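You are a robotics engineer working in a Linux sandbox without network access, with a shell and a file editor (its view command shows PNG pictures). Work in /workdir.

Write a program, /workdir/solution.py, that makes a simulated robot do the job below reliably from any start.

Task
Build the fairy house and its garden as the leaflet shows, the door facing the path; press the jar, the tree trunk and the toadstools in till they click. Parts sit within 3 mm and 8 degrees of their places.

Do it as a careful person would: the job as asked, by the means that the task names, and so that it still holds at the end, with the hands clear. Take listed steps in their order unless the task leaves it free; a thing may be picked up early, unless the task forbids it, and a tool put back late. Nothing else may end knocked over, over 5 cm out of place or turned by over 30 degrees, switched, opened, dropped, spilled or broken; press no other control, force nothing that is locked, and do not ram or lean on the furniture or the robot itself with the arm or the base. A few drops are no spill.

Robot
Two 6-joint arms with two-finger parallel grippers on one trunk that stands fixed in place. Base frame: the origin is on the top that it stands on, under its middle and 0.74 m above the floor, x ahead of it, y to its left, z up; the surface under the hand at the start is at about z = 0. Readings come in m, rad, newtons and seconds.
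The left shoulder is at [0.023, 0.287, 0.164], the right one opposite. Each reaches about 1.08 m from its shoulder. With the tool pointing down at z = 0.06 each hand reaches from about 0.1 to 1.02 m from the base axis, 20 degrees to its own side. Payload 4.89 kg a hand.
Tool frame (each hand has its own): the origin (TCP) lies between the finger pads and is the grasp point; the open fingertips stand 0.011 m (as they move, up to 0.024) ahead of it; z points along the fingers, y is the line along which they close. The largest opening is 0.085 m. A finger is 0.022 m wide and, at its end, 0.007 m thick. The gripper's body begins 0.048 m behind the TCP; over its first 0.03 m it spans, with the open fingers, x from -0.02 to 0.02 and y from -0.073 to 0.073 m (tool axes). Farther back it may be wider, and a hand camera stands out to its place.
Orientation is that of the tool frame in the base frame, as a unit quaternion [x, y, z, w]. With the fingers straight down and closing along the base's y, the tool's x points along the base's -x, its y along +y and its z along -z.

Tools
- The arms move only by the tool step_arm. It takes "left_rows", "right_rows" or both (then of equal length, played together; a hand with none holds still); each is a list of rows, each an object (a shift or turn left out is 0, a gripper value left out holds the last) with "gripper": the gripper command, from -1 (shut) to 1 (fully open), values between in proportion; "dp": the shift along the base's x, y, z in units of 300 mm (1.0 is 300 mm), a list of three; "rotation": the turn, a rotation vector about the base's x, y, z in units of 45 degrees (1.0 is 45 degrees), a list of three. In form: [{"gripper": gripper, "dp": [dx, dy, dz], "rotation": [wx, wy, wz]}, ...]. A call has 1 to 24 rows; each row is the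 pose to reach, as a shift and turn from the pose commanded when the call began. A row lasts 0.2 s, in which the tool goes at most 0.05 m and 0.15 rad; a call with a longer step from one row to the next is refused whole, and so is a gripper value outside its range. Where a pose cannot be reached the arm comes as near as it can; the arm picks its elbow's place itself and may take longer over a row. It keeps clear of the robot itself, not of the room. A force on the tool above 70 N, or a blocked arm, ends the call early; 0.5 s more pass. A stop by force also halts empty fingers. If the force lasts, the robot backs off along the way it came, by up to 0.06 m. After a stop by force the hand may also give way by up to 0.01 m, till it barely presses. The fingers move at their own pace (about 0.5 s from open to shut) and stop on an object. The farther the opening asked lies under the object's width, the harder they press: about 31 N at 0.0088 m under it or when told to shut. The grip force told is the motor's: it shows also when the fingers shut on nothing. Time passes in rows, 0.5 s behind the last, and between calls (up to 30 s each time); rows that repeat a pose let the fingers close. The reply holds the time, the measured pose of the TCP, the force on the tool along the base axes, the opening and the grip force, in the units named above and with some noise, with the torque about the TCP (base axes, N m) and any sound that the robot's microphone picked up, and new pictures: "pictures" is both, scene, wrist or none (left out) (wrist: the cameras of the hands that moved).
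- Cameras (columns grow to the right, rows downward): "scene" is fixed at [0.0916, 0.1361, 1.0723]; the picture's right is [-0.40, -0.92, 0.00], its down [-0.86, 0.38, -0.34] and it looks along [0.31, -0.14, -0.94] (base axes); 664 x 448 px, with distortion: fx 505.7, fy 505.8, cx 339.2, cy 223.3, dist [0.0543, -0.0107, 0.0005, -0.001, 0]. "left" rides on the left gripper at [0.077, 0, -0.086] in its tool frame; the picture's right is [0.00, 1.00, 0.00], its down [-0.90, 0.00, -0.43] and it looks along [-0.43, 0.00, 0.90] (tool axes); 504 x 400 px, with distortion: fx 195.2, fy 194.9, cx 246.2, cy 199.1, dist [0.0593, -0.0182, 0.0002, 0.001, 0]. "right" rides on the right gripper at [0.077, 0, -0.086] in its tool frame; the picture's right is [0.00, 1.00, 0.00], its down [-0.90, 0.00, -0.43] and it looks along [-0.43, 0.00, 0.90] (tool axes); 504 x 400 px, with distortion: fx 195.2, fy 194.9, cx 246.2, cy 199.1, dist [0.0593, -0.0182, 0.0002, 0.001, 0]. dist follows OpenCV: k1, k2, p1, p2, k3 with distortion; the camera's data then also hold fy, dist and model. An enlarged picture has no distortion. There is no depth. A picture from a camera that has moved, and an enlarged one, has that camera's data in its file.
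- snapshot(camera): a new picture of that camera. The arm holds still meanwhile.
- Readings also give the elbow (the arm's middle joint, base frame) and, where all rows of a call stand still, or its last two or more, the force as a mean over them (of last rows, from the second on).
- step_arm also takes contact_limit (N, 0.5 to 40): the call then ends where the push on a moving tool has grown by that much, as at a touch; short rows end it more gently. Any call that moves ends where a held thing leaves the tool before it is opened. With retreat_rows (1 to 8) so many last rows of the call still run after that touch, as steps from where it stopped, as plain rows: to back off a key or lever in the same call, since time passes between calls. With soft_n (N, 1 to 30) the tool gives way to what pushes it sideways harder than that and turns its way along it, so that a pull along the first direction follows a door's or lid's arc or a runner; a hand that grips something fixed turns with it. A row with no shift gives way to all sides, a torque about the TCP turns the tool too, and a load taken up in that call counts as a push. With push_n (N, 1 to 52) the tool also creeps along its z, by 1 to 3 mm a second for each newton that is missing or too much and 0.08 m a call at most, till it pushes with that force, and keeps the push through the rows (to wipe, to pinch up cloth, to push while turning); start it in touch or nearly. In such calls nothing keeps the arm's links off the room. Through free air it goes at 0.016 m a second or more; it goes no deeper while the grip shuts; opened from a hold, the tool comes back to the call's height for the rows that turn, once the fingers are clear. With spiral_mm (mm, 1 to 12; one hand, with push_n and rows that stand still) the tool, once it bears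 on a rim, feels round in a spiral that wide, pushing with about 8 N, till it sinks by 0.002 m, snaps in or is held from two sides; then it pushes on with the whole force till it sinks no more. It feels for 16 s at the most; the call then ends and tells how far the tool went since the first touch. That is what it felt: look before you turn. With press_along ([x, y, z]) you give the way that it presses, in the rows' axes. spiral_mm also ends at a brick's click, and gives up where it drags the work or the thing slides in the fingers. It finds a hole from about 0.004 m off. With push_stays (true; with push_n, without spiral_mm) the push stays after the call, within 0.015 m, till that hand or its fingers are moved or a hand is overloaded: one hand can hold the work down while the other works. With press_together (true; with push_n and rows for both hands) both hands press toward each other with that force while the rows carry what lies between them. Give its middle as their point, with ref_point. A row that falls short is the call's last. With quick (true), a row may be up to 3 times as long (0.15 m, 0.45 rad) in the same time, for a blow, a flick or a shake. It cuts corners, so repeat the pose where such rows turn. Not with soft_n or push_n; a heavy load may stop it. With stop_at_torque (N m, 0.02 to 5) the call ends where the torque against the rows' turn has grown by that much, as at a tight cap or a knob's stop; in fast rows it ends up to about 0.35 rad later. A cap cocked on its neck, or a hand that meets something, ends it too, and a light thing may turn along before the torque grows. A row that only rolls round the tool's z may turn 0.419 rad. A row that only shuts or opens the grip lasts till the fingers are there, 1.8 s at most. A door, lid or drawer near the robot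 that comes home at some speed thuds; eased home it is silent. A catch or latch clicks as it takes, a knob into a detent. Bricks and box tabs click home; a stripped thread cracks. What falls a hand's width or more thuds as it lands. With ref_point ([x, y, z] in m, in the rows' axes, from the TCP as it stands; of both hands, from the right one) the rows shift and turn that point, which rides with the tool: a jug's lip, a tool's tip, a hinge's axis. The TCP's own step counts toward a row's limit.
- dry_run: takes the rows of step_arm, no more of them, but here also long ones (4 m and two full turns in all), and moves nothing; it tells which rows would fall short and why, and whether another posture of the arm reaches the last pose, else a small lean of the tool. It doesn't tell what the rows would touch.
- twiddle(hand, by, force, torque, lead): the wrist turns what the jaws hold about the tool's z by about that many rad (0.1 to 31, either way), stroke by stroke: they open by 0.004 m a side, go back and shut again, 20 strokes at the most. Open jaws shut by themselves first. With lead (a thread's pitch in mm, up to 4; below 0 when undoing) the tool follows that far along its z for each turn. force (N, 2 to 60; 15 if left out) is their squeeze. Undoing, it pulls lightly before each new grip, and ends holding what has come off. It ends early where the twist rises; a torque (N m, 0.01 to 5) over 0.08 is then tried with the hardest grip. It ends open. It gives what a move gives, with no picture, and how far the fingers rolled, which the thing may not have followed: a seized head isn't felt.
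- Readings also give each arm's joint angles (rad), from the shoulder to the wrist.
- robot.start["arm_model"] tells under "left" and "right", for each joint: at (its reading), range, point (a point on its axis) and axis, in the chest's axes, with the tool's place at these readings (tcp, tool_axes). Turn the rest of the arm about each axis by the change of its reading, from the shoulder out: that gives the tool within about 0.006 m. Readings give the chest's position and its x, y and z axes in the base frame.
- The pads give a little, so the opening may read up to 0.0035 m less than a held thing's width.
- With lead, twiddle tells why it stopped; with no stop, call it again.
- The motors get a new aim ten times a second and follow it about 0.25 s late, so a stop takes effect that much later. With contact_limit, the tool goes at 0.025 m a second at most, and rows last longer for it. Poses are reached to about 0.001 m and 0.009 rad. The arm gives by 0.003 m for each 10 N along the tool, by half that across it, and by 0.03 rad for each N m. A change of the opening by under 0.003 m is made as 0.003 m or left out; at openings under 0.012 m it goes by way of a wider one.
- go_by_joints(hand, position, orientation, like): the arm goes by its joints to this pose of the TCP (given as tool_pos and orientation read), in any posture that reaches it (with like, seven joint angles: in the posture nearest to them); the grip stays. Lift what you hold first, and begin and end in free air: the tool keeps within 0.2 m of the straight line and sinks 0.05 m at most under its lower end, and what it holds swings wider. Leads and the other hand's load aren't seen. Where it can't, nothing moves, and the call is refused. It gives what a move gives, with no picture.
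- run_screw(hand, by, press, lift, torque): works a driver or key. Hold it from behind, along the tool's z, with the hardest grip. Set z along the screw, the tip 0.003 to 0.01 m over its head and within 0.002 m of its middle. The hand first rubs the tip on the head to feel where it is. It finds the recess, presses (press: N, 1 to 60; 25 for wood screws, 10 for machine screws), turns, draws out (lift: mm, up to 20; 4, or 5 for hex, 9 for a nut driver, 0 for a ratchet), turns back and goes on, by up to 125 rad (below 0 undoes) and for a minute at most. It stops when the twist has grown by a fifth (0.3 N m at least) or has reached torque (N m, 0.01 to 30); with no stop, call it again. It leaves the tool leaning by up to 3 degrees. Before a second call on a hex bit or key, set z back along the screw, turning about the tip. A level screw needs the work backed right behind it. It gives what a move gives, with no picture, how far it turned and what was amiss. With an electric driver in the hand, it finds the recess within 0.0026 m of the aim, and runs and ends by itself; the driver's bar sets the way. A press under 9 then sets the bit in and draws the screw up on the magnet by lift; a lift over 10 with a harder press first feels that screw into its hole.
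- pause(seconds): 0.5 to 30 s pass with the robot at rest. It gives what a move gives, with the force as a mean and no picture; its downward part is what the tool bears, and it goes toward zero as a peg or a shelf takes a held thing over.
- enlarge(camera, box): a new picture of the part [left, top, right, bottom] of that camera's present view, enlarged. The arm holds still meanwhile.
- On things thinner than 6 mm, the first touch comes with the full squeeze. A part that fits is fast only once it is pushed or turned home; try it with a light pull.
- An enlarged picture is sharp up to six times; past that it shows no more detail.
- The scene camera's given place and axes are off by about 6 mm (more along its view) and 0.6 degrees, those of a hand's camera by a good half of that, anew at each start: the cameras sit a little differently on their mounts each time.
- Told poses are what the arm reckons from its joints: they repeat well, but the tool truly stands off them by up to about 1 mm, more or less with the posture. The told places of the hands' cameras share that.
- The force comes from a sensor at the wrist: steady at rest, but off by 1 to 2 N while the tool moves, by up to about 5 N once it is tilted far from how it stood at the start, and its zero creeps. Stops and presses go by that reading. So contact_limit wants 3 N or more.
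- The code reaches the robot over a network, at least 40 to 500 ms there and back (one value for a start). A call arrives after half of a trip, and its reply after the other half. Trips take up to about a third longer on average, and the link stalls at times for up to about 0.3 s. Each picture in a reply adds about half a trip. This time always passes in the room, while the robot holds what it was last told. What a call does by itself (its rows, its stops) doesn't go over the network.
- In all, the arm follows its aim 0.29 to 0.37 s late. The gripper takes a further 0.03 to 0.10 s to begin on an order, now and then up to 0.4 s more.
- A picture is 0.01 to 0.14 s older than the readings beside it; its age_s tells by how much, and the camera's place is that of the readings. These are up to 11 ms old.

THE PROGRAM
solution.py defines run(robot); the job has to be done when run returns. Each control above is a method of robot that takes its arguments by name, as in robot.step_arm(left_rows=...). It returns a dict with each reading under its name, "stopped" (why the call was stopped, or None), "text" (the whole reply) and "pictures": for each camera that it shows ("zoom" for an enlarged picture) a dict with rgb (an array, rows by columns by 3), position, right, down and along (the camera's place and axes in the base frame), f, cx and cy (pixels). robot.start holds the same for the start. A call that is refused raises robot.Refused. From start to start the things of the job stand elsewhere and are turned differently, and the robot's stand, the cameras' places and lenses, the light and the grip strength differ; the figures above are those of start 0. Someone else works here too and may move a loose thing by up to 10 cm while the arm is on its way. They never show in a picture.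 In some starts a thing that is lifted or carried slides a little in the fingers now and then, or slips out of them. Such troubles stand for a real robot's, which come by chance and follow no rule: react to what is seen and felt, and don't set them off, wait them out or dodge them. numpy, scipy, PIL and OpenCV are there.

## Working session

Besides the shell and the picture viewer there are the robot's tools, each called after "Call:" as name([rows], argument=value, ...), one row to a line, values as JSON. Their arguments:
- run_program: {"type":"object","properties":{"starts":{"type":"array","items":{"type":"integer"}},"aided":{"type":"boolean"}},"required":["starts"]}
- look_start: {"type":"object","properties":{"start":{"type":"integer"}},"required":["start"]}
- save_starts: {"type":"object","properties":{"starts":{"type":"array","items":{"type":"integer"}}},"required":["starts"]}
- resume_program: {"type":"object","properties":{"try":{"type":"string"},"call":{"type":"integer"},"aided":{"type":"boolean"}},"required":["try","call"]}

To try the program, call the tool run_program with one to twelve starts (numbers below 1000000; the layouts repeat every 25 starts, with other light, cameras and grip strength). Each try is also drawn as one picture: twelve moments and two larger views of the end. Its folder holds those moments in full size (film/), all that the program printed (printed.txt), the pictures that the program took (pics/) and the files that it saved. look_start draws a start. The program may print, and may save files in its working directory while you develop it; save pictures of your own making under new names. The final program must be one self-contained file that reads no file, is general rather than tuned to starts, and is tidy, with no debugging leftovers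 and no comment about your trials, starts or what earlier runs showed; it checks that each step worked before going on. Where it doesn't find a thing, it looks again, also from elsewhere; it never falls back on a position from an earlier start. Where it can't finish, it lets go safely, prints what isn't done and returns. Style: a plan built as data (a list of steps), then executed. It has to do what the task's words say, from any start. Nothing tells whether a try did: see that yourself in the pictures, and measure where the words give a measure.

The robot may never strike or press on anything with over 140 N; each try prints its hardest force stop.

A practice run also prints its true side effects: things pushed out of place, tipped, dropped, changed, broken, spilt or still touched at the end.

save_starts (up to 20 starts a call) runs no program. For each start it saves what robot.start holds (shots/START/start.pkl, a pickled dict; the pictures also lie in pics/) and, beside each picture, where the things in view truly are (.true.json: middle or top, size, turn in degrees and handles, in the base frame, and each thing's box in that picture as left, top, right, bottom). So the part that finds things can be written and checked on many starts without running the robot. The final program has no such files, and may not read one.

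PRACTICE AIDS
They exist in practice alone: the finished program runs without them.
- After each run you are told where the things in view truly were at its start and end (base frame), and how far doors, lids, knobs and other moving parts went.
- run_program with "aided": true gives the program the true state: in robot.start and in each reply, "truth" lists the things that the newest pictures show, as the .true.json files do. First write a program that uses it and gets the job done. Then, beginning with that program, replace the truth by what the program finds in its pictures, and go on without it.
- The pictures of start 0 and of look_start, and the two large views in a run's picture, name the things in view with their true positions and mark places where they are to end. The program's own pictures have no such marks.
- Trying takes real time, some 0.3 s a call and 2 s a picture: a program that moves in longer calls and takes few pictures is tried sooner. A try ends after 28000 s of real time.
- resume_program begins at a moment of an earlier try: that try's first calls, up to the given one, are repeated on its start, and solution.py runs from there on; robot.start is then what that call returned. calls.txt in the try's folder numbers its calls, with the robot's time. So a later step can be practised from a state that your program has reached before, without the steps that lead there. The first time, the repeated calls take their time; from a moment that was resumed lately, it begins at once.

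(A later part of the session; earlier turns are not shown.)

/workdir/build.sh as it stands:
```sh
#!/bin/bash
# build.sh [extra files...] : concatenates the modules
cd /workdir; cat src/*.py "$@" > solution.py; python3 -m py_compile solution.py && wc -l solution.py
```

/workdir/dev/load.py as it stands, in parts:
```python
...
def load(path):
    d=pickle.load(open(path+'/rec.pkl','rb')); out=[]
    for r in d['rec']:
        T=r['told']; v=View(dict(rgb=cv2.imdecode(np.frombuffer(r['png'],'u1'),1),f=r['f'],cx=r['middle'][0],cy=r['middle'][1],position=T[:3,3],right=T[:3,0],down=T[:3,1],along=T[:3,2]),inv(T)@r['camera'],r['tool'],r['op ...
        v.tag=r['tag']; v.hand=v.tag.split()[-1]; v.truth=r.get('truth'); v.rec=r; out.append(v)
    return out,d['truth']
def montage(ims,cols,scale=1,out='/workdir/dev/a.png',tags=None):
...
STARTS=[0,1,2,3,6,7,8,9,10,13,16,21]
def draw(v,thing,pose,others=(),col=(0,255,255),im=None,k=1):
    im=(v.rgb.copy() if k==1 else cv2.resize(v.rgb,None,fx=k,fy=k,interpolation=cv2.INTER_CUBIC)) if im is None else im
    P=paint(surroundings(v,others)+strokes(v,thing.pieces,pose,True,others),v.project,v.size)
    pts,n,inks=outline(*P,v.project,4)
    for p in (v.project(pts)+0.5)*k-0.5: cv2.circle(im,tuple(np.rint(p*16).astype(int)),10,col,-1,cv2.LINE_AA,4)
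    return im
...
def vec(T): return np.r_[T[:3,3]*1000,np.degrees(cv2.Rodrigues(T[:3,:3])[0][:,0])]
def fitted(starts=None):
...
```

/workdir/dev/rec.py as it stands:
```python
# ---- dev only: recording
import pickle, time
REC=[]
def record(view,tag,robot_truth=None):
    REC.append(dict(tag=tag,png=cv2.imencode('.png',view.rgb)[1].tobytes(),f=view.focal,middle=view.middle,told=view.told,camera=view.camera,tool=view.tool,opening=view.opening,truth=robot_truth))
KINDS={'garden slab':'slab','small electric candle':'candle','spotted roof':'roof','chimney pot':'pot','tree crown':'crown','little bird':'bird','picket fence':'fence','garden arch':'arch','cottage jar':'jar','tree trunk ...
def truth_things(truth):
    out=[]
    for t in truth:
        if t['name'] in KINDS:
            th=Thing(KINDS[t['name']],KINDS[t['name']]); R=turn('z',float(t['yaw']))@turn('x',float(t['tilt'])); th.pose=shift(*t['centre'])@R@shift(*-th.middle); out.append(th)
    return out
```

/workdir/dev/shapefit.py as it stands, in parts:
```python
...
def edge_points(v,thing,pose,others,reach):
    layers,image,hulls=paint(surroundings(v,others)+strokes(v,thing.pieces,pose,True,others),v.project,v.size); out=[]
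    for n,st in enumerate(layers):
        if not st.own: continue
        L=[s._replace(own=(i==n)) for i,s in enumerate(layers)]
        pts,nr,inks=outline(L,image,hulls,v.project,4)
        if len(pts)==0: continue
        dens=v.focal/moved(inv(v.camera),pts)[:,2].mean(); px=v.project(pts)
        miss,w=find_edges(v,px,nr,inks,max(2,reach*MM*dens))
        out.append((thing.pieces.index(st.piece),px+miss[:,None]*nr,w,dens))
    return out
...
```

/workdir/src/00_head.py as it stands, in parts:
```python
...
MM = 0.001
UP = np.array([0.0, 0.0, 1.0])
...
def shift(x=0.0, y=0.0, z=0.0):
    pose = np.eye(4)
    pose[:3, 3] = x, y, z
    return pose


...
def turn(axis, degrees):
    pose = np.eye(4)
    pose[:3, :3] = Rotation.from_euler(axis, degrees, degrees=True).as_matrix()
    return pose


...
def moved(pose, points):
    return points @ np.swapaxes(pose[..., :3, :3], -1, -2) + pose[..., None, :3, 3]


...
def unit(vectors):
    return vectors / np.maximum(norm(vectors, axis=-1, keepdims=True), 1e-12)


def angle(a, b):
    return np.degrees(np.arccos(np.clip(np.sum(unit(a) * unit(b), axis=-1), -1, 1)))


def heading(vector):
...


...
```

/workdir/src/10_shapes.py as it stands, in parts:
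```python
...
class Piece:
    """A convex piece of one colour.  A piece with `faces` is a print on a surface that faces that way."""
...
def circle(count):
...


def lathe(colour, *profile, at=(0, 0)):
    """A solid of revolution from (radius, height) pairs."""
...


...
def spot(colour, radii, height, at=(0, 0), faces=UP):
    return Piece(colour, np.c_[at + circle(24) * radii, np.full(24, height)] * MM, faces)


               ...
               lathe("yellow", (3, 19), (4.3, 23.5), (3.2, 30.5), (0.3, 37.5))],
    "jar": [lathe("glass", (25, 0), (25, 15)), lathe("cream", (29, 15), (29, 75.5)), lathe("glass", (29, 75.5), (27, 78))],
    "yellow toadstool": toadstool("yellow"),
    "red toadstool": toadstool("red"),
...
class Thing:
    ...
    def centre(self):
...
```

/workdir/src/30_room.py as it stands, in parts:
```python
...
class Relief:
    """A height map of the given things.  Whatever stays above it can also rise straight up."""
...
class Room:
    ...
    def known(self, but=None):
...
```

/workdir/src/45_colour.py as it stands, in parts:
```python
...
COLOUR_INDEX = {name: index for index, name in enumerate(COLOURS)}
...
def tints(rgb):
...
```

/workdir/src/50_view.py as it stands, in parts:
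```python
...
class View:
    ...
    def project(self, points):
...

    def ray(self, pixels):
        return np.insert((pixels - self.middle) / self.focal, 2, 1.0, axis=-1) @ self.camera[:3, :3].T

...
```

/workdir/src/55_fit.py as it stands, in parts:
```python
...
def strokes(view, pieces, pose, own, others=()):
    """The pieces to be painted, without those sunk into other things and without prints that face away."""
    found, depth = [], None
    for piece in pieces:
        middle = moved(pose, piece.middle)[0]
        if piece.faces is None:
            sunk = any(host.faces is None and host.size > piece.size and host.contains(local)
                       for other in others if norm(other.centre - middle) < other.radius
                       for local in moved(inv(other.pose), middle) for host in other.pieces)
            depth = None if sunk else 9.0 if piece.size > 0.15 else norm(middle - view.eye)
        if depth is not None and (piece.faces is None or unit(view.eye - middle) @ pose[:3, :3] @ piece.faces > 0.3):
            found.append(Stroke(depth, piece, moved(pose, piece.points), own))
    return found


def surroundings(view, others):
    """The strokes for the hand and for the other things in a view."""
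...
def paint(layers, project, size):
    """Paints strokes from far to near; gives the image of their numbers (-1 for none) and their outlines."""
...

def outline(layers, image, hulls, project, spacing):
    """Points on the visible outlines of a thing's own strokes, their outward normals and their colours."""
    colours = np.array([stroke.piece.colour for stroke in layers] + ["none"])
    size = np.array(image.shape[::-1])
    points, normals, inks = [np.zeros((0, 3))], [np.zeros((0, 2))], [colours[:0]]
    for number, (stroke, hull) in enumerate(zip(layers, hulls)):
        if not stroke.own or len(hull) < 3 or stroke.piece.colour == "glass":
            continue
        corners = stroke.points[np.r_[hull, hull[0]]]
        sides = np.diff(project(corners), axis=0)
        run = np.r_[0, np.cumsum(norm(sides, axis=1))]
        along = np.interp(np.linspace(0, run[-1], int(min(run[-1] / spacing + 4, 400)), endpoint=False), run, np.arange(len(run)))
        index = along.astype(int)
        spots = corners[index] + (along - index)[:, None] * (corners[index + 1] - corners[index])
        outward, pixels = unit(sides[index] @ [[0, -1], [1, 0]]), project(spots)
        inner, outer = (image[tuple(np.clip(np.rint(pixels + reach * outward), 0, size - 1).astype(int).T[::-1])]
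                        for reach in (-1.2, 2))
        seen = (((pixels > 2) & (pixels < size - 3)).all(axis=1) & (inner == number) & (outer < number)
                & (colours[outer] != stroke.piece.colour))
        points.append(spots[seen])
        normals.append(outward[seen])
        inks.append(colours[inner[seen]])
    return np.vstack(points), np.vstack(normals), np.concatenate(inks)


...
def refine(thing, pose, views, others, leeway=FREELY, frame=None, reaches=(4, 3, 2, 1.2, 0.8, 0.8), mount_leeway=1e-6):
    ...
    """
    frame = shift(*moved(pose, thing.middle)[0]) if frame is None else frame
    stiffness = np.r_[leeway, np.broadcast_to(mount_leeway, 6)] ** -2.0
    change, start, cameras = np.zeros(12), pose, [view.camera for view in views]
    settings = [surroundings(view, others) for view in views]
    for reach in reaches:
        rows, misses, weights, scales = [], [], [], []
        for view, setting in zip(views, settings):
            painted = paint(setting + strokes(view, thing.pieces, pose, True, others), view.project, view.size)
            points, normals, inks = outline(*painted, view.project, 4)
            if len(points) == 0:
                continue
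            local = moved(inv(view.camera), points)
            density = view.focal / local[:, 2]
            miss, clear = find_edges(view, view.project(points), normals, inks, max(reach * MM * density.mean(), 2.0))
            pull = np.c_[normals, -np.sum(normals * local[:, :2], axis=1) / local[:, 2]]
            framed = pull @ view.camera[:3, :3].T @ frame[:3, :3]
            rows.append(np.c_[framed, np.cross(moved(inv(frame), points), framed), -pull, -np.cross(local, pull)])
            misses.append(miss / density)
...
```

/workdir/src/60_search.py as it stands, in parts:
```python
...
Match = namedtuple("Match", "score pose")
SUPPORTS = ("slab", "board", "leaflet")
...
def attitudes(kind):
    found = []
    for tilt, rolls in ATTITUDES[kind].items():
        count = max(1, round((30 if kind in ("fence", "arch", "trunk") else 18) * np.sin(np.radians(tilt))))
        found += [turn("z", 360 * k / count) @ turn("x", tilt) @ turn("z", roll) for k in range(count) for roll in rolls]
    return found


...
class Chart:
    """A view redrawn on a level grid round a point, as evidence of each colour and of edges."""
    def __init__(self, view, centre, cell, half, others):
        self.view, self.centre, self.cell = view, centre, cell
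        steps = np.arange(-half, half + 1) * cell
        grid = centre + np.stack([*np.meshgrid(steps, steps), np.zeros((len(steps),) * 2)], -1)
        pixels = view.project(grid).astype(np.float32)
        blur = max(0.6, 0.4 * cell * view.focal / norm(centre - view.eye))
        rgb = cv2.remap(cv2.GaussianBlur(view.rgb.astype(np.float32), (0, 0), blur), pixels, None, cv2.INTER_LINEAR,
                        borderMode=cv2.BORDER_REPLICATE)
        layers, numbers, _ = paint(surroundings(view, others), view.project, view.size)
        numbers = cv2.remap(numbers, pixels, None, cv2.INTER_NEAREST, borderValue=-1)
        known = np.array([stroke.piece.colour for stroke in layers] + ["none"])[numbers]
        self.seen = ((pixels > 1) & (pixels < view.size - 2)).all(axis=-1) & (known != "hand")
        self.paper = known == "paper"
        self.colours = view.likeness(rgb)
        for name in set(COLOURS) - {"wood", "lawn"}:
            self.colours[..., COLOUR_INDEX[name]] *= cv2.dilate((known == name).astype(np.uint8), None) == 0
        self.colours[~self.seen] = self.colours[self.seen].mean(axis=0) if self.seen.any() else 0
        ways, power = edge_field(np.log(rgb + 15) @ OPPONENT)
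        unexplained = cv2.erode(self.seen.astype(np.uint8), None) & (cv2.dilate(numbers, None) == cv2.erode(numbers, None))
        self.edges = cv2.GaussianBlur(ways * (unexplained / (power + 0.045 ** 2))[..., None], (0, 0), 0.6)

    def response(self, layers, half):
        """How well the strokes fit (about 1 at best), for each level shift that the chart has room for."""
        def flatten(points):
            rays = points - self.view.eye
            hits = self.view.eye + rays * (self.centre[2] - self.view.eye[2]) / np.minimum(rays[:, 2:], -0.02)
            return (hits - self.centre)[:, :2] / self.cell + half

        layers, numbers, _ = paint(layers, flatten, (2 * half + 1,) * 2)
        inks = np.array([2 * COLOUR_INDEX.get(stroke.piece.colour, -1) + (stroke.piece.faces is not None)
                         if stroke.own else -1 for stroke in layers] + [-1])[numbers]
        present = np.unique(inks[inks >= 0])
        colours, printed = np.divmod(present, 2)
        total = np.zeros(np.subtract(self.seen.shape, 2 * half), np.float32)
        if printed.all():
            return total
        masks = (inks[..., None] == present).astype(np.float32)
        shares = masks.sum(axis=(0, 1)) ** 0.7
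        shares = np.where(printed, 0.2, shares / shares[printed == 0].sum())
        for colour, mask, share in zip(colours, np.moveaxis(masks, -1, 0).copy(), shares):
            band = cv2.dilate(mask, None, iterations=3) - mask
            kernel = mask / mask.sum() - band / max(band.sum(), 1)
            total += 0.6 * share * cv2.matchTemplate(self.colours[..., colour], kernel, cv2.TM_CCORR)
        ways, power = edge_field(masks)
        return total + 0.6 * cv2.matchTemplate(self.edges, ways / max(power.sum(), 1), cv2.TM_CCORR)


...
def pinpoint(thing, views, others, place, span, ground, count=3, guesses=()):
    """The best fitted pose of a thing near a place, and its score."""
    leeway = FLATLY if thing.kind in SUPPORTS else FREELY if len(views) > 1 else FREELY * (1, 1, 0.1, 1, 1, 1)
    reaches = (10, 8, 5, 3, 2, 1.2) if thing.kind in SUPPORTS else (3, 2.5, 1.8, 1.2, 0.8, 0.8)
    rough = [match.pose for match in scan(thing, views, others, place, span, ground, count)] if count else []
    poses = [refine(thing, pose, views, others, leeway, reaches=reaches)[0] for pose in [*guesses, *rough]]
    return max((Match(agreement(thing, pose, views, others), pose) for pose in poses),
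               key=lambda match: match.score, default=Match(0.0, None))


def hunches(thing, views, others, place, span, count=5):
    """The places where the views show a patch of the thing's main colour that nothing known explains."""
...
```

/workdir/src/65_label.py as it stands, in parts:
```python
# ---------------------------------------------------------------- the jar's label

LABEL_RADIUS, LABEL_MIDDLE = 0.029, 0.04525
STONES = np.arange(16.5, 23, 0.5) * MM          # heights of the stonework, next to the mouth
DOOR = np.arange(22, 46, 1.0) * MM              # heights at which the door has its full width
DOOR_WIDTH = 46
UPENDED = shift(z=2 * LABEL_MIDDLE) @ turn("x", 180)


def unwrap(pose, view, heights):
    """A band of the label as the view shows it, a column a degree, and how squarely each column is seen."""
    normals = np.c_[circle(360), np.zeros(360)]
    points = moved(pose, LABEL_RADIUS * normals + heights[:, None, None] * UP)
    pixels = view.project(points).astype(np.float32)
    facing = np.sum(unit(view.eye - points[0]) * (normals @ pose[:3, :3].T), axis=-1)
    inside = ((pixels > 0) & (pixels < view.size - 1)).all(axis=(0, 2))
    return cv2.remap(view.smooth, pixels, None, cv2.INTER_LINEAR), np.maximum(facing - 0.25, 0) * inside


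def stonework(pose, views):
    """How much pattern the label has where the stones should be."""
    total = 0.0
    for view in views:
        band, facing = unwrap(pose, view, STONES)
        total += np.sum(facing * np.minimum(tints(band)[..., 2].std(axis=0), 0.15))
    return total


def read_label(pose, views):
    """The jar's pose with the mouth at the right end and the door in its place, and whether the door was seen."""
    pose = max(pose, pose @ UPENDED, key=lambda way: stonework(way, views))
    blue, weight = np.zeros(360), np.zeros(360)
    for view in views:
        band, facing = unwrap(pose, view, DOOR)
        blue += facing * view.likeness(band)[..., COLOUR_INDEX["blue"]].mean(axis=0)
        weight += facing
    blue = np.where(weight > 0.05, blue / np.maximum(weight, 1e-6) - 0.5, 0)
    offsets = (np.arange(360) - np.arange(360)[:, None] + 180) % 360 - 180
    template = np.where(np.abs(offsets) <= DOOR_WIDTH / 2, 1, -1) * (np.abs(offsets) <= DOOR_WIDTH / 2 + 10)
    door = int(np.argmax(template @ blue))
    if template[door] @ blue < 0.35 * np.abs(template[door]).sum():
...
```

View /workdir/dev/a.png

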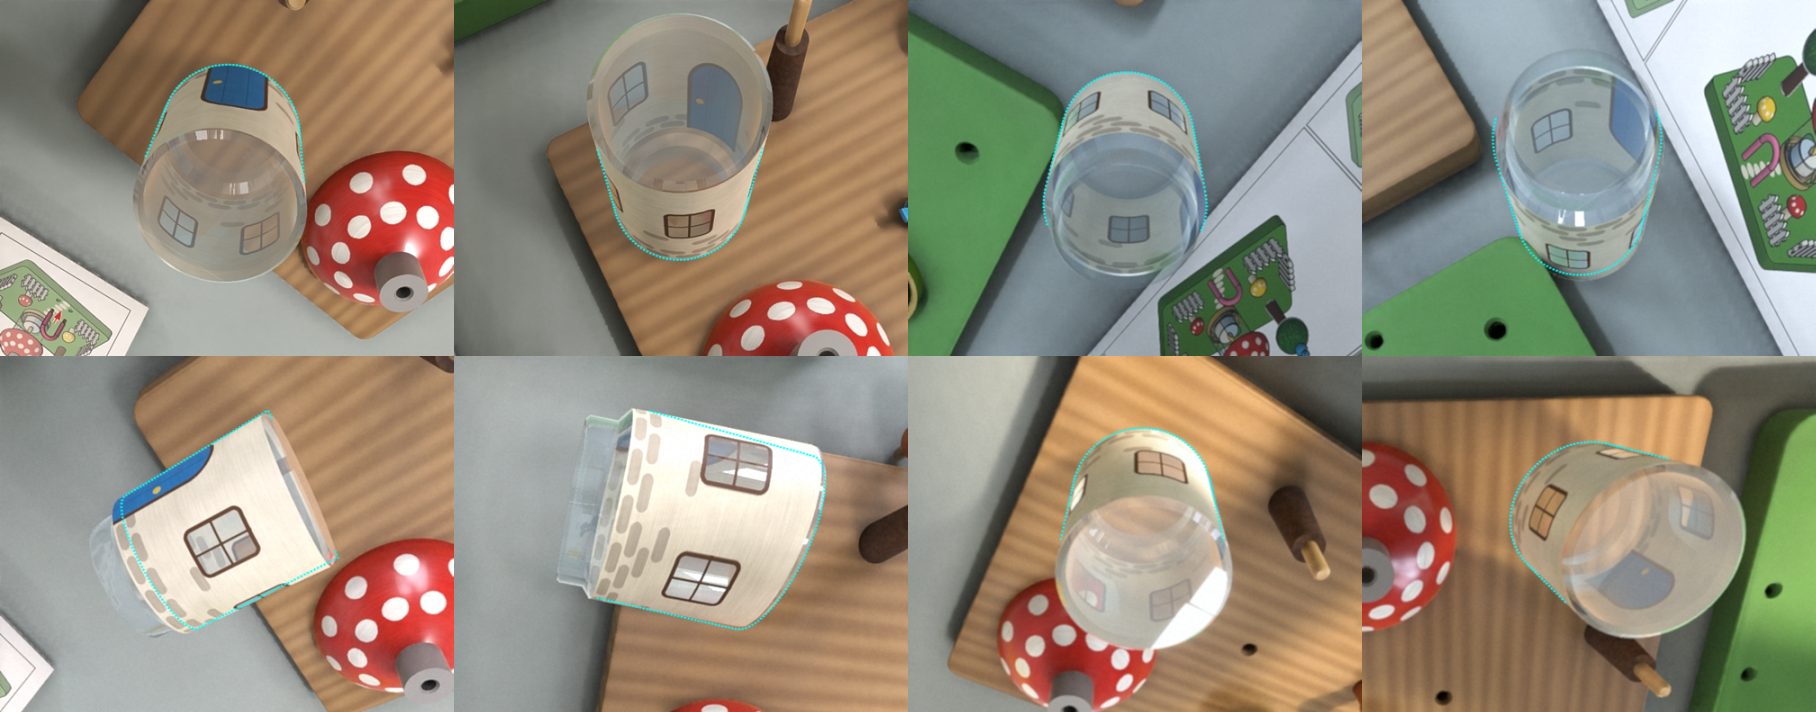

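```bash
cd /workdir && python3 - <<'EOF'
p='src/10_shapes.py'; s=open(p).read()
s=s.replace('''    "jar": [lathe("glass", (25, 0), (25, 15)), lathe("cream", (29, 15), (29, 75.5)), lathe("glass", (29, 75.5), (27, 78))],
''','''    "jar": [lathe("cream", (29, 15), (29, 75.5)), spot("white", 29, 75.5), spot("white", 29, 15, faces=-UP),
            lathe("glass", (25, 0), (25, 15)), lathe("glass", (29, 75.5), (27, 78))],
''')
s=s.replace('''    return Piece(colour, np.c_[at + circle(24) * radii, np.full(24, height)] * MM, faces)''','''    return Piece(colour, np.c_[at + circle(48) * radii, np.full(48, height)] * MM, faces)''')
open(p,'w').write(s)
p='src/55_fit.py'; s=open(p).read()
s=s.replace('''        if not stroke.own or len(hull) < 3 or stroke.piece.colour == "glass":''','''        if not stroke.own or len(hull) < 3:''')
s=s.replace('''            depth = None if sunk else 9.0''','''            depth = None if sunk or piece.colour == "glass" else 9.0''')
s=s.replace('''"""The pieces to be painted, without those sunk into other things and without prints that face away."""''','''"""The pieces to be painted: not glass, not those sunk into other things, and no prints that face away."""''')
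open(p,'w').write(s)
p='src/60_search.py'; s=open(p).read()
s=s.replace('COLOUR_INDEX.get(stroke.piece.colour, -1) + (stroke.piece.faces is not None)\n                         if stroke.own else -1 for stroke','COLOUR_INDEX[stroke.piece.colour] + (stroke.piece.faces is not None) if stroke.own else -1\n                         for stroke')
open(p,'w').write(s)
open('src/65_label.py','w').write('''# ---------------------------------------------------------------- the jar's label

LABEL_RADIUS, LABEL_MIDDLE, LABEL_HEIGHT = 0.029, 0.04525, 0.0605
STONES = np.arange(18, 27, 0.5) * MM            # heights of the stonework, next to the mouth
DOOR = np.arange(22, 46, 1.0) * MM              # heights at which the door has its full width
DOOR_WIDTH = 46                                 # degrees
UPENDED = shift(z=2 * LABEL_MIDDLE) @ turn("x", 180)


def unwrap(pose, view, heights):
    """The tints of a band of the label, a column a degree, and how squarely the view shows each, from outside or in."""
    normals = np.c_[circle(360), np.zeros(360)]
    points = LABEL_RADIUS * normals + heights[:, None, None] * UP
    rays = unit(moved(inv(pose), view.eye) - points)
    facing = np.sum(rays * normals, axis=-1)
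    crossing = points[..., 2] - 2 * LABEL_RADIUS * facing * rays[..., 2] / np.maximum(1 - rays[..., 2] ** 2, 1e-6)
    pixels = view.project(moved(pose, points)).astype(np.float32)
    seen = ((facing > 0) | (np.abs(crossing - LABEL_MIDDLE) > 0.55 * LABEL_HEIGHT)) & view.shows(pixels)
    band = tints(cv2.remap(view.smooth, pixels, None, cv2.INTER_LINEAR)) - view.cast
    return band, np.maximum(np.abs(facing) - 0.15, 0) * seen


def stonework(pose, views):
    """How much the label's brightness varies round the band where the stones should be."""
    total, weight = 0.0, 1e-6
    for view in views:
        band, facing = unwrap(pose, view, STONES)
        total += np.sum(facing * np.minimum(np.abs(np.roll(band, 2, axis=1) - np.roll(band, -2, axis=1))[..., 2], 0.06))
        weight += facing.sum()
    return total / weight


def door_turn(pose, views):
    """How far the jar must be turned about its axis to have the blue door on its -y side; None if no door shows."""
    blue, weight = np.zeros(360), np.zeros(360)
    for view in views:
        band, facing = unwrap(pose, view, DOOR)
        blue += np.sum(facing * np.clip((band[..., 1] - band[..., 0]) / 0.22 - 0.1, 0, 1), axis=0)
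        weight += facing.sum(axis=0)
    blue = np.where(weight > 0.3, blue / np.maximum(weight, 1e-6) - 0.5, 0)
    offsets = (np.arange(360) - np.arange(360)[:, None] + 180) % 360 - 180
    template = np.where(np.abs(offsets) <= DOOR_WIDTH / 2, 1, -1) * (np.abs(offsets) <= DOOR_WIDTH / 2 + 10)
    door = int(np.argmax(template @ blue))
    if template[door] @ blue < 0.36 * np.abs(template[door]).sum():
        return None
    share = np.abs(template[door]) * (blue + 0.5)
    return door + offsets[door] @ share / share.sum() + 90
''')
p='src/50_view.py'; s=open(p).read()
s=s.replace('''    def ray(self, pixels):''','''    def shows(self, pixels, border=2):
        return ((pixels > border) & (pixels < self.size - 1 - border)).all(axis=-1)

    def ray(self, pixels):''')
open(p,'w').write(s)
p='src/55_fit.py'; s=open(p).read()
s=s.replace('''def outline(layers, image, hulls, project, spacing):
    """Points on the visible outlines of a thing's own strokes, their outward normals and their colours."""
    colours = np.array([stroke.piece.colour for stroke in layers] + ["none"])
    size = np.array(image.shape[::-1])
''','''def outline(layers, view):
    """Points on the visible outlines of a thing's own strokes, their outward normals and their colours."""
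    layers, image, hulls = paint(layers, view.project, view.size)
    colours = np.array([stroke.piece.colour for stroke in layers] + ["none"])
''')
s=s.replace("np.diff(project(corners), axis=0)","np.diff(view.project(corners), axis=0)").replace("run[-1] / spacing + 4","run[-1] / 4 + 4").replace("[[0, -1], [1, 0]]), project(spots)","[[0, -1], [1, 0]]), view.project(spots)").replace("0, size - 1).astype","0, view.size - 1).astype")
s=s.replace('''        seen = (((pixels > 2) & (pixels < size - 3)).all(axis=1) & (inner == number) & (outer < number)
                & (colours[outer] != stroke.piece.colour))
''','''        seen = view.shows(pixels) & (inner == number) & (outer < number) & (colours[outer] != stroke.piece.colour)
''')
s=s.replace('''            painted = paint(setting + strokes(view, thing.pieces, pose, True, others), view.project, view.size)
            points, normals, inks = outline(*painted, view.project, 4)
''','''            points, normals, inks = outline(setting + strokes(view, thing.pieces, pose, True, others), view)
''')
open(p,'w').write(s)
p='src/60_search.py'; s=open(p).read()
s=s.replace('((pixels > 1) & (pixels < view.size - 2)).all(axis=-1) & (known != "hand")','view.shows(pixels) & (known != "hand")')
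open(p,'w').write(s)
p='dev/load.py'; s=open(p).read()
s=s.replace('''    P=paint(surroundings(v,others)+strokes(v,thing.pieces,pose,True,others),v.project,v.size)
    pts,n,inks=outline(*P,v.project,4)
''','''    pts,n,inks=outline(surroundings(v,others)+strokes(v,thing.pieces,pose,True,others),v)
''')
open(p,'w').write(s)
p='dev/shapefit.py'; s=open(p).read()
s=s.replace("outline(L,image,hulls,v.project,4)","outline(L,v)")
open(p,'w').write(s)
EOF
./build.sh dev/rec.py; cd dev; cat > s8.py <<'EOF'
from load import *
ims=[]
for s,V,sup,parts in fitted():
    for th in parts:
        if th.kind=='jar':
            c=moved(th.true,th.middle)[0]
            m=pinpoint(th,th.views,sup,c+[0.004,-0.003,0],0.02,Relief(sup)); p=m.pose
            a,b=stonework(p,th.views),stonework(p@UPENDED,th.views)
            if b>a: p=p@UPENDED
            d=door_turn(p,th.views)
            if d is not None: p=p@turn('z',d)
            print(s,'%.2f | %.3f %.3f'%(m.score,max(a,b),min(a,b)),((moved(p,th.middle)[0]-c)*1000).round(1),'tilt %.0f/%.0f'%(angle(p[:3,2],UP),angle(th.true[:3,2],UP)),d is not None,'yaw %.1f/%.1f'%(heading(p[:3,0]),heading(th.true[:3,0])))
            if s in(13,1,21,2): ims+=[draw(v,th,p,sup) for v in th.views]
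montage(ims,4,0.9)
EOF
python3 s8.py
```

```text
1023 solution.py
0 0.55 | 0.031 0.016 [0.1 0.1 1.3] tilt 90/90 False yaw -133.7/136.0
1 0.59 | 0.024 0.013 [ 0.1  0.2 -0.4] tilt 1/0 False yaw -1.5/-59.0
2 0.61 | 0.033 0.018 [ 0.2 -0.2  1.1] tilt 178/180 False yaw -3.6/-76.0
3 0.55 | 0.030 0.013 [ 0.8 -0.7  0.9] tilt 88/90 False yaw -41.1/-40.0
6 0.72 | 0.030 0.016 [ 0.8  0.3 -0.4] tilt 89/90 False yaw -58.0/33.0
7 0.64 | 0.028 0.014 [-1.2 -0.  -0.8] tilt 88/90 False yaw -63.7/27.0
8 0.65 | 0.033 0.019 [ 0.3  1.5 -0.2] tilt 90/90 False yaw 119.0/131.0
9 0.55 | 0.030 0.017 [-0.6  0.   0.5] tilt 90/90 False yaw 178.4/-2.0
10 0.70 | 0.033 0.021 [-1.   0.6 -1. ] tilt 86/90 False yaw 83.3/-40.0
13 0.50 | 0.028 0.013 [-0.3  1.8  1.2] tilt 89/90 False yaw -96.2/0.0
16 0.61 | 0.037 0.026 [-0.3  1.5  0.6] tilt 90/90 False yaw 172.8/-7.0
21 0.66 | 0.023 0.012 [0.6 0.1 1.4] tilt 0/0 False yaw 0.4/-54.0
```

View /workdir/dev/a.png

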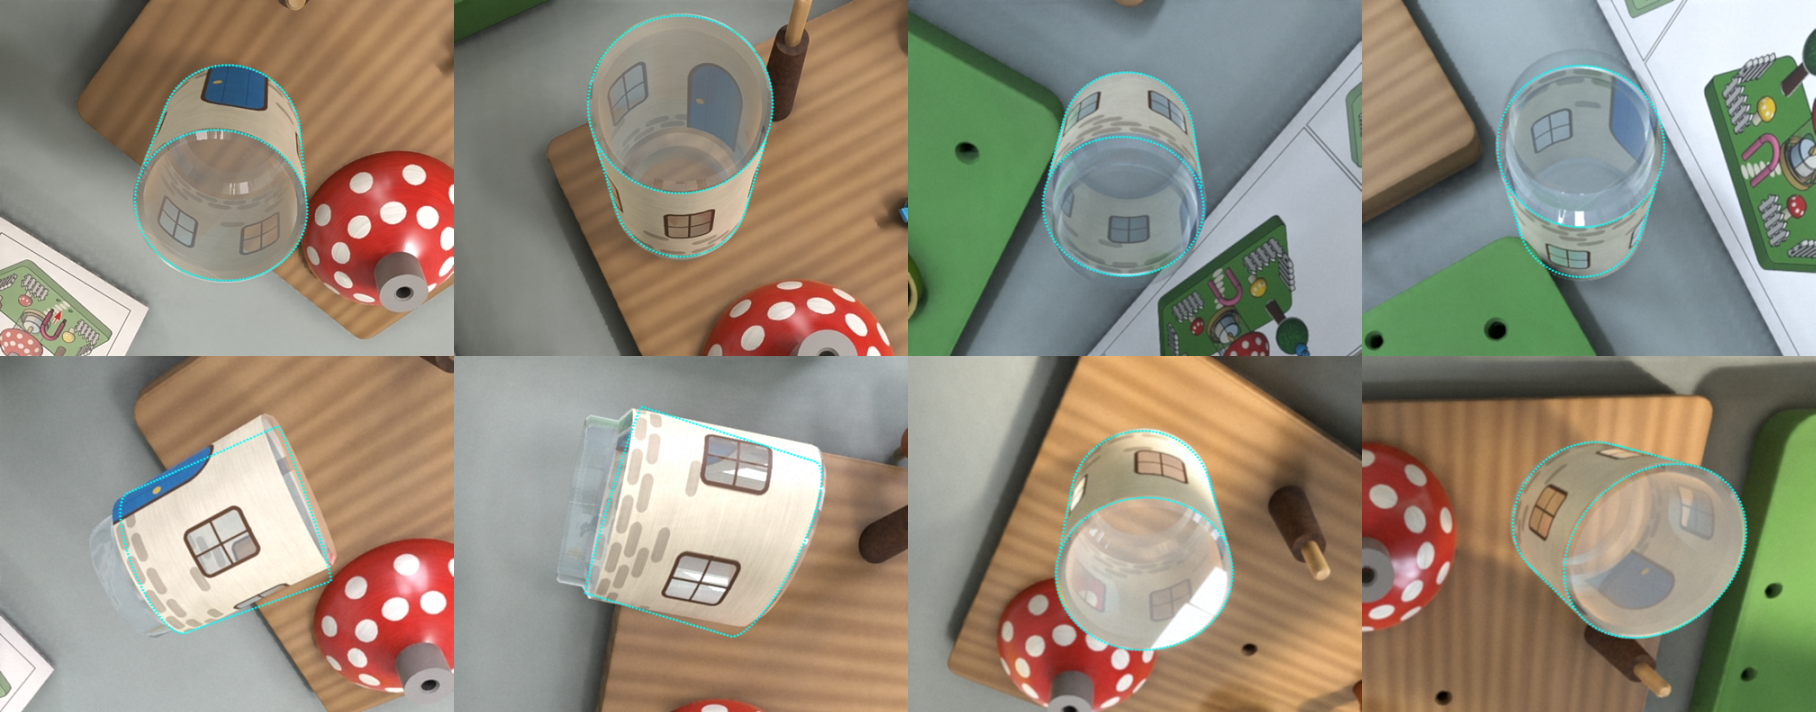

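```bash
cd /workdir && python3 - <<'EOF'
p='src/60_search.py'; s=open(p).read()
s=s.replace('''    reaches = (10, 8, 5, 3, 2, 1.2) if thing.kind in SUPPORTS else (3, 2.5, 1.8, 1.2, 0.8, 0.8)
''','''    reaches = np.geomspace(np.clip(140 * thing.radius, 3, 10), 0.8, 7)
''')
s=s.replace('("fence", "arch", "trunk")','("fence", "arch", "trunk", "jar")')
open(p,'w').write(s)
EOF
./build.sh dev/rec.py; cd dev; cat > s9.py <<'EOF'
from load import *
np.set_printoptions(linewidth=250)
for s,V,sup,parts in fitted([1,21,2,13]):
    for th in parts:
        if th.kind=='jar':
            c=moved(th.true,th.middle)[0]
            m=pinpoint(th,th.views,sup,c+[0.004,-0.003,0],0.02,Relief(sup)); p=m.pose
            if stonework(p@UPENDED,th.views)>stonework(p,th.views): p=p@UPENDED
            print(s,m.score,vec(p).round(1))
            for v in th.views:
                b,f=unwrap(p,v,DOOR); print(np.rint(100*(b[...,1]-b[...,0]).mean(0)[::8]).astype(int)); print(np.rint(f.mean(0)*100)[::8].astype(int))
EOF
python3 s9.py
```

```text
1023 solution.py
1 0.5884466284236927 [343.8 347.8  17.6  -0.6   0.5  -2. ]
[ -9  -9 -12 -11  -9  -8 -11 -15 -16 -17 -18 -19 -24 -26 -12 -21 -33 -41 -36 -27 -21 -21 -22 -21  22  97  96  93  76  81 -21 -20 -20 -19 -27 -31 -33 -27 -18 -16 -25 -21 -17 -12 -11]
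[32 35 37 38 38 38 37 35 32 29 25 21 16 11  3  0  0  0  0  0  0  4  8 12 15 16 17 17 17 15 12  9  4  0  0  0  0  0  0  3 10 16 21 25 29]
[-40 -36 -25 -26 -26 -27 -26 -30 -29 -28 -29 -24 -24 -23 -23 -22 -29 -37 -34 -22 -19 -22 -17 -10   7  18  20  20  17  20 -10 -10  -9  -7  -2  -3  -4  -7  -8 -15 -18 -20 -30 -42 -41]
[ 0  0  4  9 12 15 18 19 19 18 17 14 11  7  2  0  0  0  0  0  1  8 15 20 25 29 33 35 37 39 39 39 38 37 34 31 27 23 18 13  4  0  0  0  0]
2 0.5920552611351013 [457.5 117.8  76.6 179.2   7.7   1.3]
[  9  12  -5  -7  -8 -10  -7  -6  -7  -6 -10 -12 -12 -12 -11  -4   0   2   1   1 -10 -16 -17 -17 -18 -15 -15 -11 -23 -19 -20 -20 -20 -22 -12 -16 -13 -20 -21 -19 -16  -7  15  22   2]
[13 19 23 28 31 34 36 38 39 39 38 37 34 32 28 24 19 14  9  3  0  0  0  0  0  2  7 11 14 16 18 18 18 16 14 11  7  2  0  0  0  0  0  2  8]
[ 17   6  -6  -5 -11 -13 -16 -19 -19 -17 -20 -19 -19 -18 -18 -17 -13 -16 -14 -21 -18 -18 -18 -16 -11 -10  -9   0  -1  -3  -3  -8  -8  -6  -4  -5  -5  -6  -8  -8  -8  -8  34  30  26]
[21 15 10  3  0  0  0  0  0  3  8 12 16 18 20 21 20 19 17 13  9  5  0  0  0  0  0  2  8 14 19 24 29 33 36 38 40 41 41 40 39 37 34 30 26]
13 0.6306242942810059 [473.  316.7  47.9  80.  -62.2 -79.6]
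[ 37  72 105 102 101 -15 -15 -15 -15 -16 -14 -16 -15 -24 -15 -16 -17 -18 -19 -14 -11 -12 -15 -19 -17 -16 -15 -14 -13 -26 -12  -8  -8  -8 -17 -14 -14 -14 -15 -15  71  84 108  95  51]
[ 0  1 15 28 40 51 61 69 75 79 80 79 76 70 62 53 42 29 16  3  0  0  0  0  0  0  0  0  0  0  0  0  0  0  0  0  0  0  0  0  0  0  0  0  0]
[ -7  -6  -8  -9  -9  -7  -5  -8  -8 -12  -4 -10 -10 -19 -12 -16 -17 -19 -28 -19 -21 -17 -21 -22 -23 -23 -24 -24 -23 -23 -21 -22 -21 -21 -20 -21 -20 -19 -18 -17 -16 -13 -13 -10  -9]
[ 0  0  0  0  0  0  0  2 15 29 41 53 63 71 77 81 82 81 78 72 64 54 42 30 17  3  0  0  0  0  0  0  0  0  0  0  0  0  0  0  0  0  0  0  0]
21 0.6520034074783325 [ 4.418e+02  2.663e+02  1.940e+01  3.000e-01 -4.000e-01 -3.900e+00]
[-18 -28 -41 -41 -30 -21 -13 -12  -9  -6  -4  -5  -1  -3  -5  -6  -7  -8  -9 -11 -11 -12 -12 -13 -17 -16   3  -7 -11 -12  -5   1   2   2  -1 -10 -15 -21 -27 -24 -26 -28 -28 -27 -23]
[ 0  0  0  0  0  0  4 12 17 22 26 30 33 36 37 38 39 38 37 35 32 29 25 21 16 10  2  0  0  0  0  0  0  5  9 12 15 17 17 17 16 14 11  8  4]
[-44 -31 -24 -22 -20 -21 -23 -25 -40 -41 -42 -41 -30 -29 -28 -28 -27 -29 -30 -26 -27 -25 -22 -16 -14  -1   5   8  10   6   4 -13 -14 -12  -8  -5  -5 -13 -21 -25 -23 -20 -28 -46 -49]
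[ 0  0  4  9 13 16 19 21 22 22 20 18 15 11  7  2  0  0  0  0  0  2 10 17 22 27 31 34 36 38 39 40 39 38 36 33 29 25 20 15  7  1  0  0  0]
```

```bash
cd /workdir && python3 - <<'EOF'
p='src/65_label.py'; s=open(p).read()
a=s.index('def unwrap'); b=s.index('def stonework')
s=s[:a]+'''def unwrap(pose, view, heights):
    """The tints of a band of the label, a column a degree, and how squarely the view shows each of them."""
    normals = np.c_[circle(360), np.zeros(360)]
    points = LABEL_RADIUS * normals + heights[:, None, None] * UP
    facing = np.sum(unit(moved(inv(pose), view.eye) - points) * normals, axis=-1)
    pixels = view.project(moved(pose, points)).astype(np.float32)
    band = tints(cv2.remap(view.smooth, pixels, None, cv2.INTER_LINEAR)) - view.cast
    return band, np.maximum(facing - 0.15, 0) * view.shows(pixels)


'''+s[b:]
s=s.replace("np.clip((band[..., 1] - band[..., 0]) / 0.22 - 0.1, 0, 1)","np.clip((band[..., 1] - band[..., 0]) / 0.35 - 0.2, 0, 1)")
s=s.replace("LABEL_RADIUS, LABEL_MIDDLE, LABEL_HEIGHT = 0.029, 0.04525, 0.0605","LABEL_RADIUS, LABEL_MIDDLE = 0.029, 0.04525")
open(p,'w').write(s)
EOF
./build.sh dev/rec.py; cd dev; python3 s8.py
```

```text
1020 solution.py
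0 0.55 | 0.028 0.014 [0.1 0.  1.3] tilt 90/90 False yaw 46.3/136.0
1 0.59 | 0.035 0.016 [ 0.2  0.2 -0.4] tilt 1/0 True yaw -59.4/-59.0
2 0.59 | 0.028 0.026 [ 0.1  0.4 -1.4] tilt 179/180 False yaw 4.9/-76.0
3 0.54 | 0.028 0.014 [ 0.2 -2.1 -0.3] tilt 84/90 False yaw 137.5/-40.0
6 0.72 | 0.030 0.016 [ 0.9  0.  -0.1] tilt 89/90 False yaw 122.0/33.0
7 0.64 | 0.028 0.014 [-1.2  0.  -0.9] tilt 87/90 False yaw 117.3/27.0
8 0.64 | 0.031 0.021 [ 0.3  1.5 -0.3] tilt 90/90 False yaw -61.0/131.0
9 0.55 | 0.029 0.017 [-0.6  0.1  0.5] tilt 90/90 False yaw 178.5/-2.0
10 0.71 | 0.033 0.020 [-1.   0.6 -1.4] tilt 86/90 False yaw 82.2/-40.0
13 0.63 | 0.026 0.010 [ 0.  -0.2  0.7] tilt 90/90 False yaw -90.0/0.0
16 0.61 | 0.034 0.026 [-0.3  1.5  0.6] tilt 90/90 False yaw 172.8/-7.0
21 0.65 | 0.031 0.015 [0.6 0.1 1.4] tilt 0/0 False yaw -3.9/-54.0
```

```bash
cd /workdir && python3 - <<'EOF'
p='src/65_label.py'; s=open(p).read()
a=s.index('def stonework'); b=s.index('def door_turn')
s=s[:a]+'''def stonework(pose, views):
    """How much of the band where the stones should be is darker than the paper beside it."""
    total, weight = 0.0, 1e-6
    for view in views:
        band, facing = unwrap(pose, view, STONES)
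        shade = np.percentile(band[..., 2], 75, axis=0) - band[..., 2]
        total += np.sum(facing * np.clip(shade / 0.08 - 1, 0, 1))
        weight += facing.sum()
    return total / weight


'''+s[b:]
open(p,'w').write(s)
EOF
./build.sh dev/rec.py; cd dev; python3 s8.py
```

```text
1021 solution.py
0 0.55 | 0.378 0.000 [0.1 0.  1.3] tilt 90/90 False yaw 46.3/136.0
1 0.59 | 0.165 0.000 [ 0.2  0.2 -0.4] tilt 1/0 True yaw -59.4/-59.0
2 0.59 | 0.172 0.088 [ 0.1  0.4 -1.4] tilt 179/180 False yaw 4.9/-76.0
3 0.54 | 0.314 0.000 [ 0.2 -2.1 -0.3] tilt 84/90 False yaw 137.5/-40.0
6 0.72 | 0.394 0.000 [ 0.9  0.  -0.1] tilt 89/90 False yaw 122.0/33.0
7 0.64 | 0.297 0.000 [-1.2  0.  -0.9] tilt 87/90 False yaw 117.3/27.0
8 0.64 | 0.320 0.000 [ 0.3  1.5 -0.3] tilt 90/90 False yaw -61.0/131.0
9 0.55 | 0.348 0.000 [-0.6  0.1  0.5] tilt 90/90 False yaw 178.5/-2.0
10 0.71 | 0.320 0.000 [-1.   0.6 -1.4] tilt 86/90 False yaw 82.2/-40.0
13 0.63 | 0.310 0.000 [ 0.  -0.2  0.7] tilt 90/90 False yaw -90.0/0.0
16 0.61 | 0.355 0.000 [-0.3  1.5  0.6] tilt 90/90 False yaw 172.8/-7.0
21 0.65 | 0.134 0.000 [0.6 0.1 1.4] tilt 0/0 False yaw -3.9/-54.0
```

```bash
cd /workdir && cat >> src/60_search.py <<'EOF'


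def best_views(views, place, count=3):
    """The sharpest few views of a place, from different sides."""
    chosen = []
    for view in sorted(views, key=lambda view: norm(view.eye - place) / view.focal):
        if (view.shows(view.project(place), 0.02 * view.focal / norm(view.eye - place))
                and all(angle(view.eye - place, other.eye - place) > 15 for other in chosen)):
            chosen.append(view)
    return chosen[:count]
EOF
./build.sh dev/rec.py; cd dev; cat > s10.py <<'EOF'
from load import *
import time
from multiprocessing import Pool
cv2.setNumThreads(1)
ORDER=['roof','crown','arch','jar','candle','fence','fence','fence','fence','trunk','pot','bird','yellow toadstool','red toadstool','red toadstool']
def one(s):
    (s,V,sup,parts),=fitted([s]); vs=[v for v in V if v.tag.split()[0] in('centre','cal','survey')]; known=list(sup); ground=Relief(sup[:3]); out=f'{s}:'; t0=time.time()
    for k in ORDER:
        th=Thing(k,k); best=Match(0.2,None); L=[]
        for h in hunches(th,vs,known,sup[0].centre,0.55):
            near=best_views(vs,h)
            if not near: continue
            m=pinpoint(th,near,known,h,0.025,ground,2)
            if m.pose is None: continue
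            d=min([norm(moved(m.pose,th.middle)[0]-p.centre) for p in parts if p.kind==k] or [9])
            L.append('%s%.2f'%('' if d<0.004 else '~' if d<0.016 else 'X',m.score))
            best=max(best,m,key=lambda m:m.score)
            if best.score>0.55: break
        out+=f' {k[:4]} '+'/'.join(L)
        if best.pose is not None: th.pose=best.pose; known.append(th)
    print(out,'t %.0f'%(time.time()-t0),flush=True)
if __name__=='__main__': Pool(2).map(one,STARTS)
EOF
time python3 s10.py
```

```text
1031 solution.py
2: roof 0.62 crow 0.76 arch 0.90 jar ~0.58 cand X0.87 fenc 0.82 fenc X0.16/0.73 fenc X0.16/0.80 fenc X0.16/X0.16/0.74 trun 0.70 pot 0.79 bird 0.68 yell 0.74 red  0.66 red  0.71 t 93
0: roof 0.69 crow 0.79 arch 0.85 jar ~0.52/0.56 cand 0.87 fenc X0.19/X0.22/X0.22/X0.13 fenc X0.21/X0.27/X0.15/0.70 fenc X0.21/X0.27/X0.15/0.65 fenc X0.21/X0.27/X0.15/0.75 trun 0.70 pot 0.59 bird 0.86 yell 0.71 red  0.62 red  0.59 t 131
3: roof 0.63 crow 0.77 arch 0.92 jar X0.28/0.60 cand 0.78 fenc 0.75 fenc X0.17/X0.20/X0.23/0.77 fenc X0.17/X0.20/X0.23/X0.15/0.68 fenc X0.17/X0.20/X0.23/X0.15/X0.15 trun 0.68 pot 0.74 bird 0.86 yell 0.71 red  0.72 red  0.59 t 148
1: roof 0.65 crow 0.77 arch 0.95 jar ~0.69 cand X0.14/X0.10/0.48/X0.11/X0.09 fenc X0.15/0.76 fenc X0.15/X0.08/X0.17/0.74 fenc X0.15/X0.08/X0.17/0.78 fenc X0.15/X0.08/X0.17/0.84 trun 0.68 pot 0.79 bird 0.86 yell 0.78 red  0.75 red  0.65 t 118
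6: roof 0.65 crow 0.85 arch 0.90 jar ~0.66 cand 0.89 fenc X0.10/X0.00/0.76 fenc X0.10/X0.00/0.73 fenc X0.10/X0.00/X0.25/X0.19 fenc X0.10/X0.00/X0.19/X0.28 trun 0.71 pot 0.69 bird 0.74 yell 0.76 red  0.71 red  0.36 t 96
8: roof 0.67 crow 0.81 arch 0.87 jar 0.65 cand ~0.82 fenc X0.19/X0.19/0.77 fenc X0.19/X0.21/0.79 fenc X0.19/X0.21/X0.33/X0.30/X0.15 fenc X0.19/X0.21/X0.30/X0.15/X0.21 trun 0.60 pot 0.71 bird 0.84 yell 0.69 red  0.56 red   t 121
7: roof 0.65 crow 0.80 arch 0.93 jar ~0.57 cand X0.24/X0.27/X0.38/X0.24/X0.22 fenc X0.25/X0.14/X0.24/X0.60 fenc X0.25/X0.14/X0.24/X0.00/X0.47 fenc X0.25/X0.14/X0.24/X0.00/0.82 fenc X0.25/X0.15/X0.24/X0.00/X0.18 trun 0.70 pot 0.71 bird 0.91 yell X0.45/0.72 red  X0.44/0.64 red  X0.44/0.57 t 117
9: roof 0.64 crow 0.81 arch 0.91 jar ~0.54/0.53/0.52/X0.26/~0.50 cand 0.83 fenc 0.82 fenc 0.77 fenc X0.11/X0.21/X0.00/0.75 fenc X0.11/X0.19/X0.00/0.83 trun 0.75 pot 0.72 bird 0.69 yell 0.69 red  0.62 red  0.71 t 122
Still running in the background as job /tmp/bash_jobs.1000/8d75f5bb3299 (pid 3025).
```

```bash
cd /workdir/dev; sleep 100; cat /tmp/bash_jobs.1000/8d75f5bb3299/stdout | tail -5; cat > s11.py <<'EOF'
from load import *
ims=[]
for s,V,sup,parts in fitted([0,1,7,8]):
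    vs=[v for v in V if v.tag.split()[0] in('centre','cal','survey')]
    known=sup+[p for p in parts if p.kind in('roof','crown','arch','jar')]
    c=np.r_[sup[0].centre[:2],0.025]; half=183; acc=0;n=0;col=0
    for v in vs:
        ch=Chart(v,c,0.003,half,known); u=ch.seen&~ch.paper
        st=np.arange(-half,half+1)*0.003; g=c+np.stack([*np.meshgrid(st,st),np.zeros((len(st),)*2)],-1)
        acc=acc+cv2.remap(v.smooth,v.project(g).astype('f4'),None,1)*u[...,None]; n=n+u; col=col+np.maximum(ch.colours[...,COLOUR_INDEX['white']]-0.35,0)*u
    im=(acc/np.maximum(n,1)[...,None]).astype('u1').copy()
    for i,h in enumerate(hunches(Thing('fence','fence'),vs,known,c,0.55,10)):
        cv2.putText(im,str(i),tuple(int(x) for x in (h-c)[:2]/0.003+half),0,0.4,(255,0,255),1)
    ims+=[im,np.dstack([np.clip(col/np.maximum(n,1)*390,0,255).astype('u1')]*3)]
montage(ims,4,1.25)
EOF
python3 s11.py
```

```text
8: roof 0.67 crow 0.81 arch 0.87 jar 0.65 cand ~0.82 fenc X0.19/X0.19/0.77 fenc X0.19/X0.21/0.79 fenc X0.19/X0.21/X0.33/X0.30/X0.15 fenc X0.19/X0.21/X0.30/X0.15/X0.21 trun 0.60 pot 0.71 bird 0.84 yell 0.69 red  0.56 red   t 121
7: roof 0.65 crow 0.80 arch 0.93 jar ~0.57 cand X0.24/X0.27/X0.38/X0.24/X0.22 fenc X0.25/X0.14/X0.24/X0.60 fenc X0.25/X0.14/X0.24/X0.00/X0.47 fenc X0.25/X0.14/X0.24/X0.00/0.82 fenc X0.25/X0.15/X0.24/X0.00/X0.18 trun 0.70 pot 0.71 bird 0.91 yell X0.45/0.72 red  X0.44/0.64 red  X0.44/0.57 t 117
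9: roof 0.64 crow 0.81 arch 0.91 jar ~0.54/0.53/0.52/X0.26/~0.50 cand 0.83 fenc 0.82 fenc 0.77 fenc X0.11/X0.21/X0.00/0.75 fenc X0.11/X0.19/X0.00/0.83 trun 0.75 pot 0.72 bird 0.69 yell 0.69 red  0.62 red  0.71 t 122
10: roof 0.65 crow 0.79 arch 0.89 jar 0.60 cand X0.78 fenc 0.89 fenc X0.16/0.81 fenc X0.16/X0.09/X0.00/X0.23/0.72 fenc X0.16/X0.09/X0.00/X0.23/0.74 trun 0.63 pot X0.36/0.55 bird 0.73 yell 0.73 red  0.74 red  0.67 t 131
16: roof 0.64 crow 0.78 arch 0.91 jar 0.47/0.53/X0.19/X0.11/X0.18 cand 0.74 fenc 0.79 fenc 0.81 fenc 0.72 fenc 0.71 trun 0.65 pot ~0.71 bird 0.76 yell 0.71 red  0.56 red  0.54/X0.22/0.51/X0.22/0.54 t 103
```

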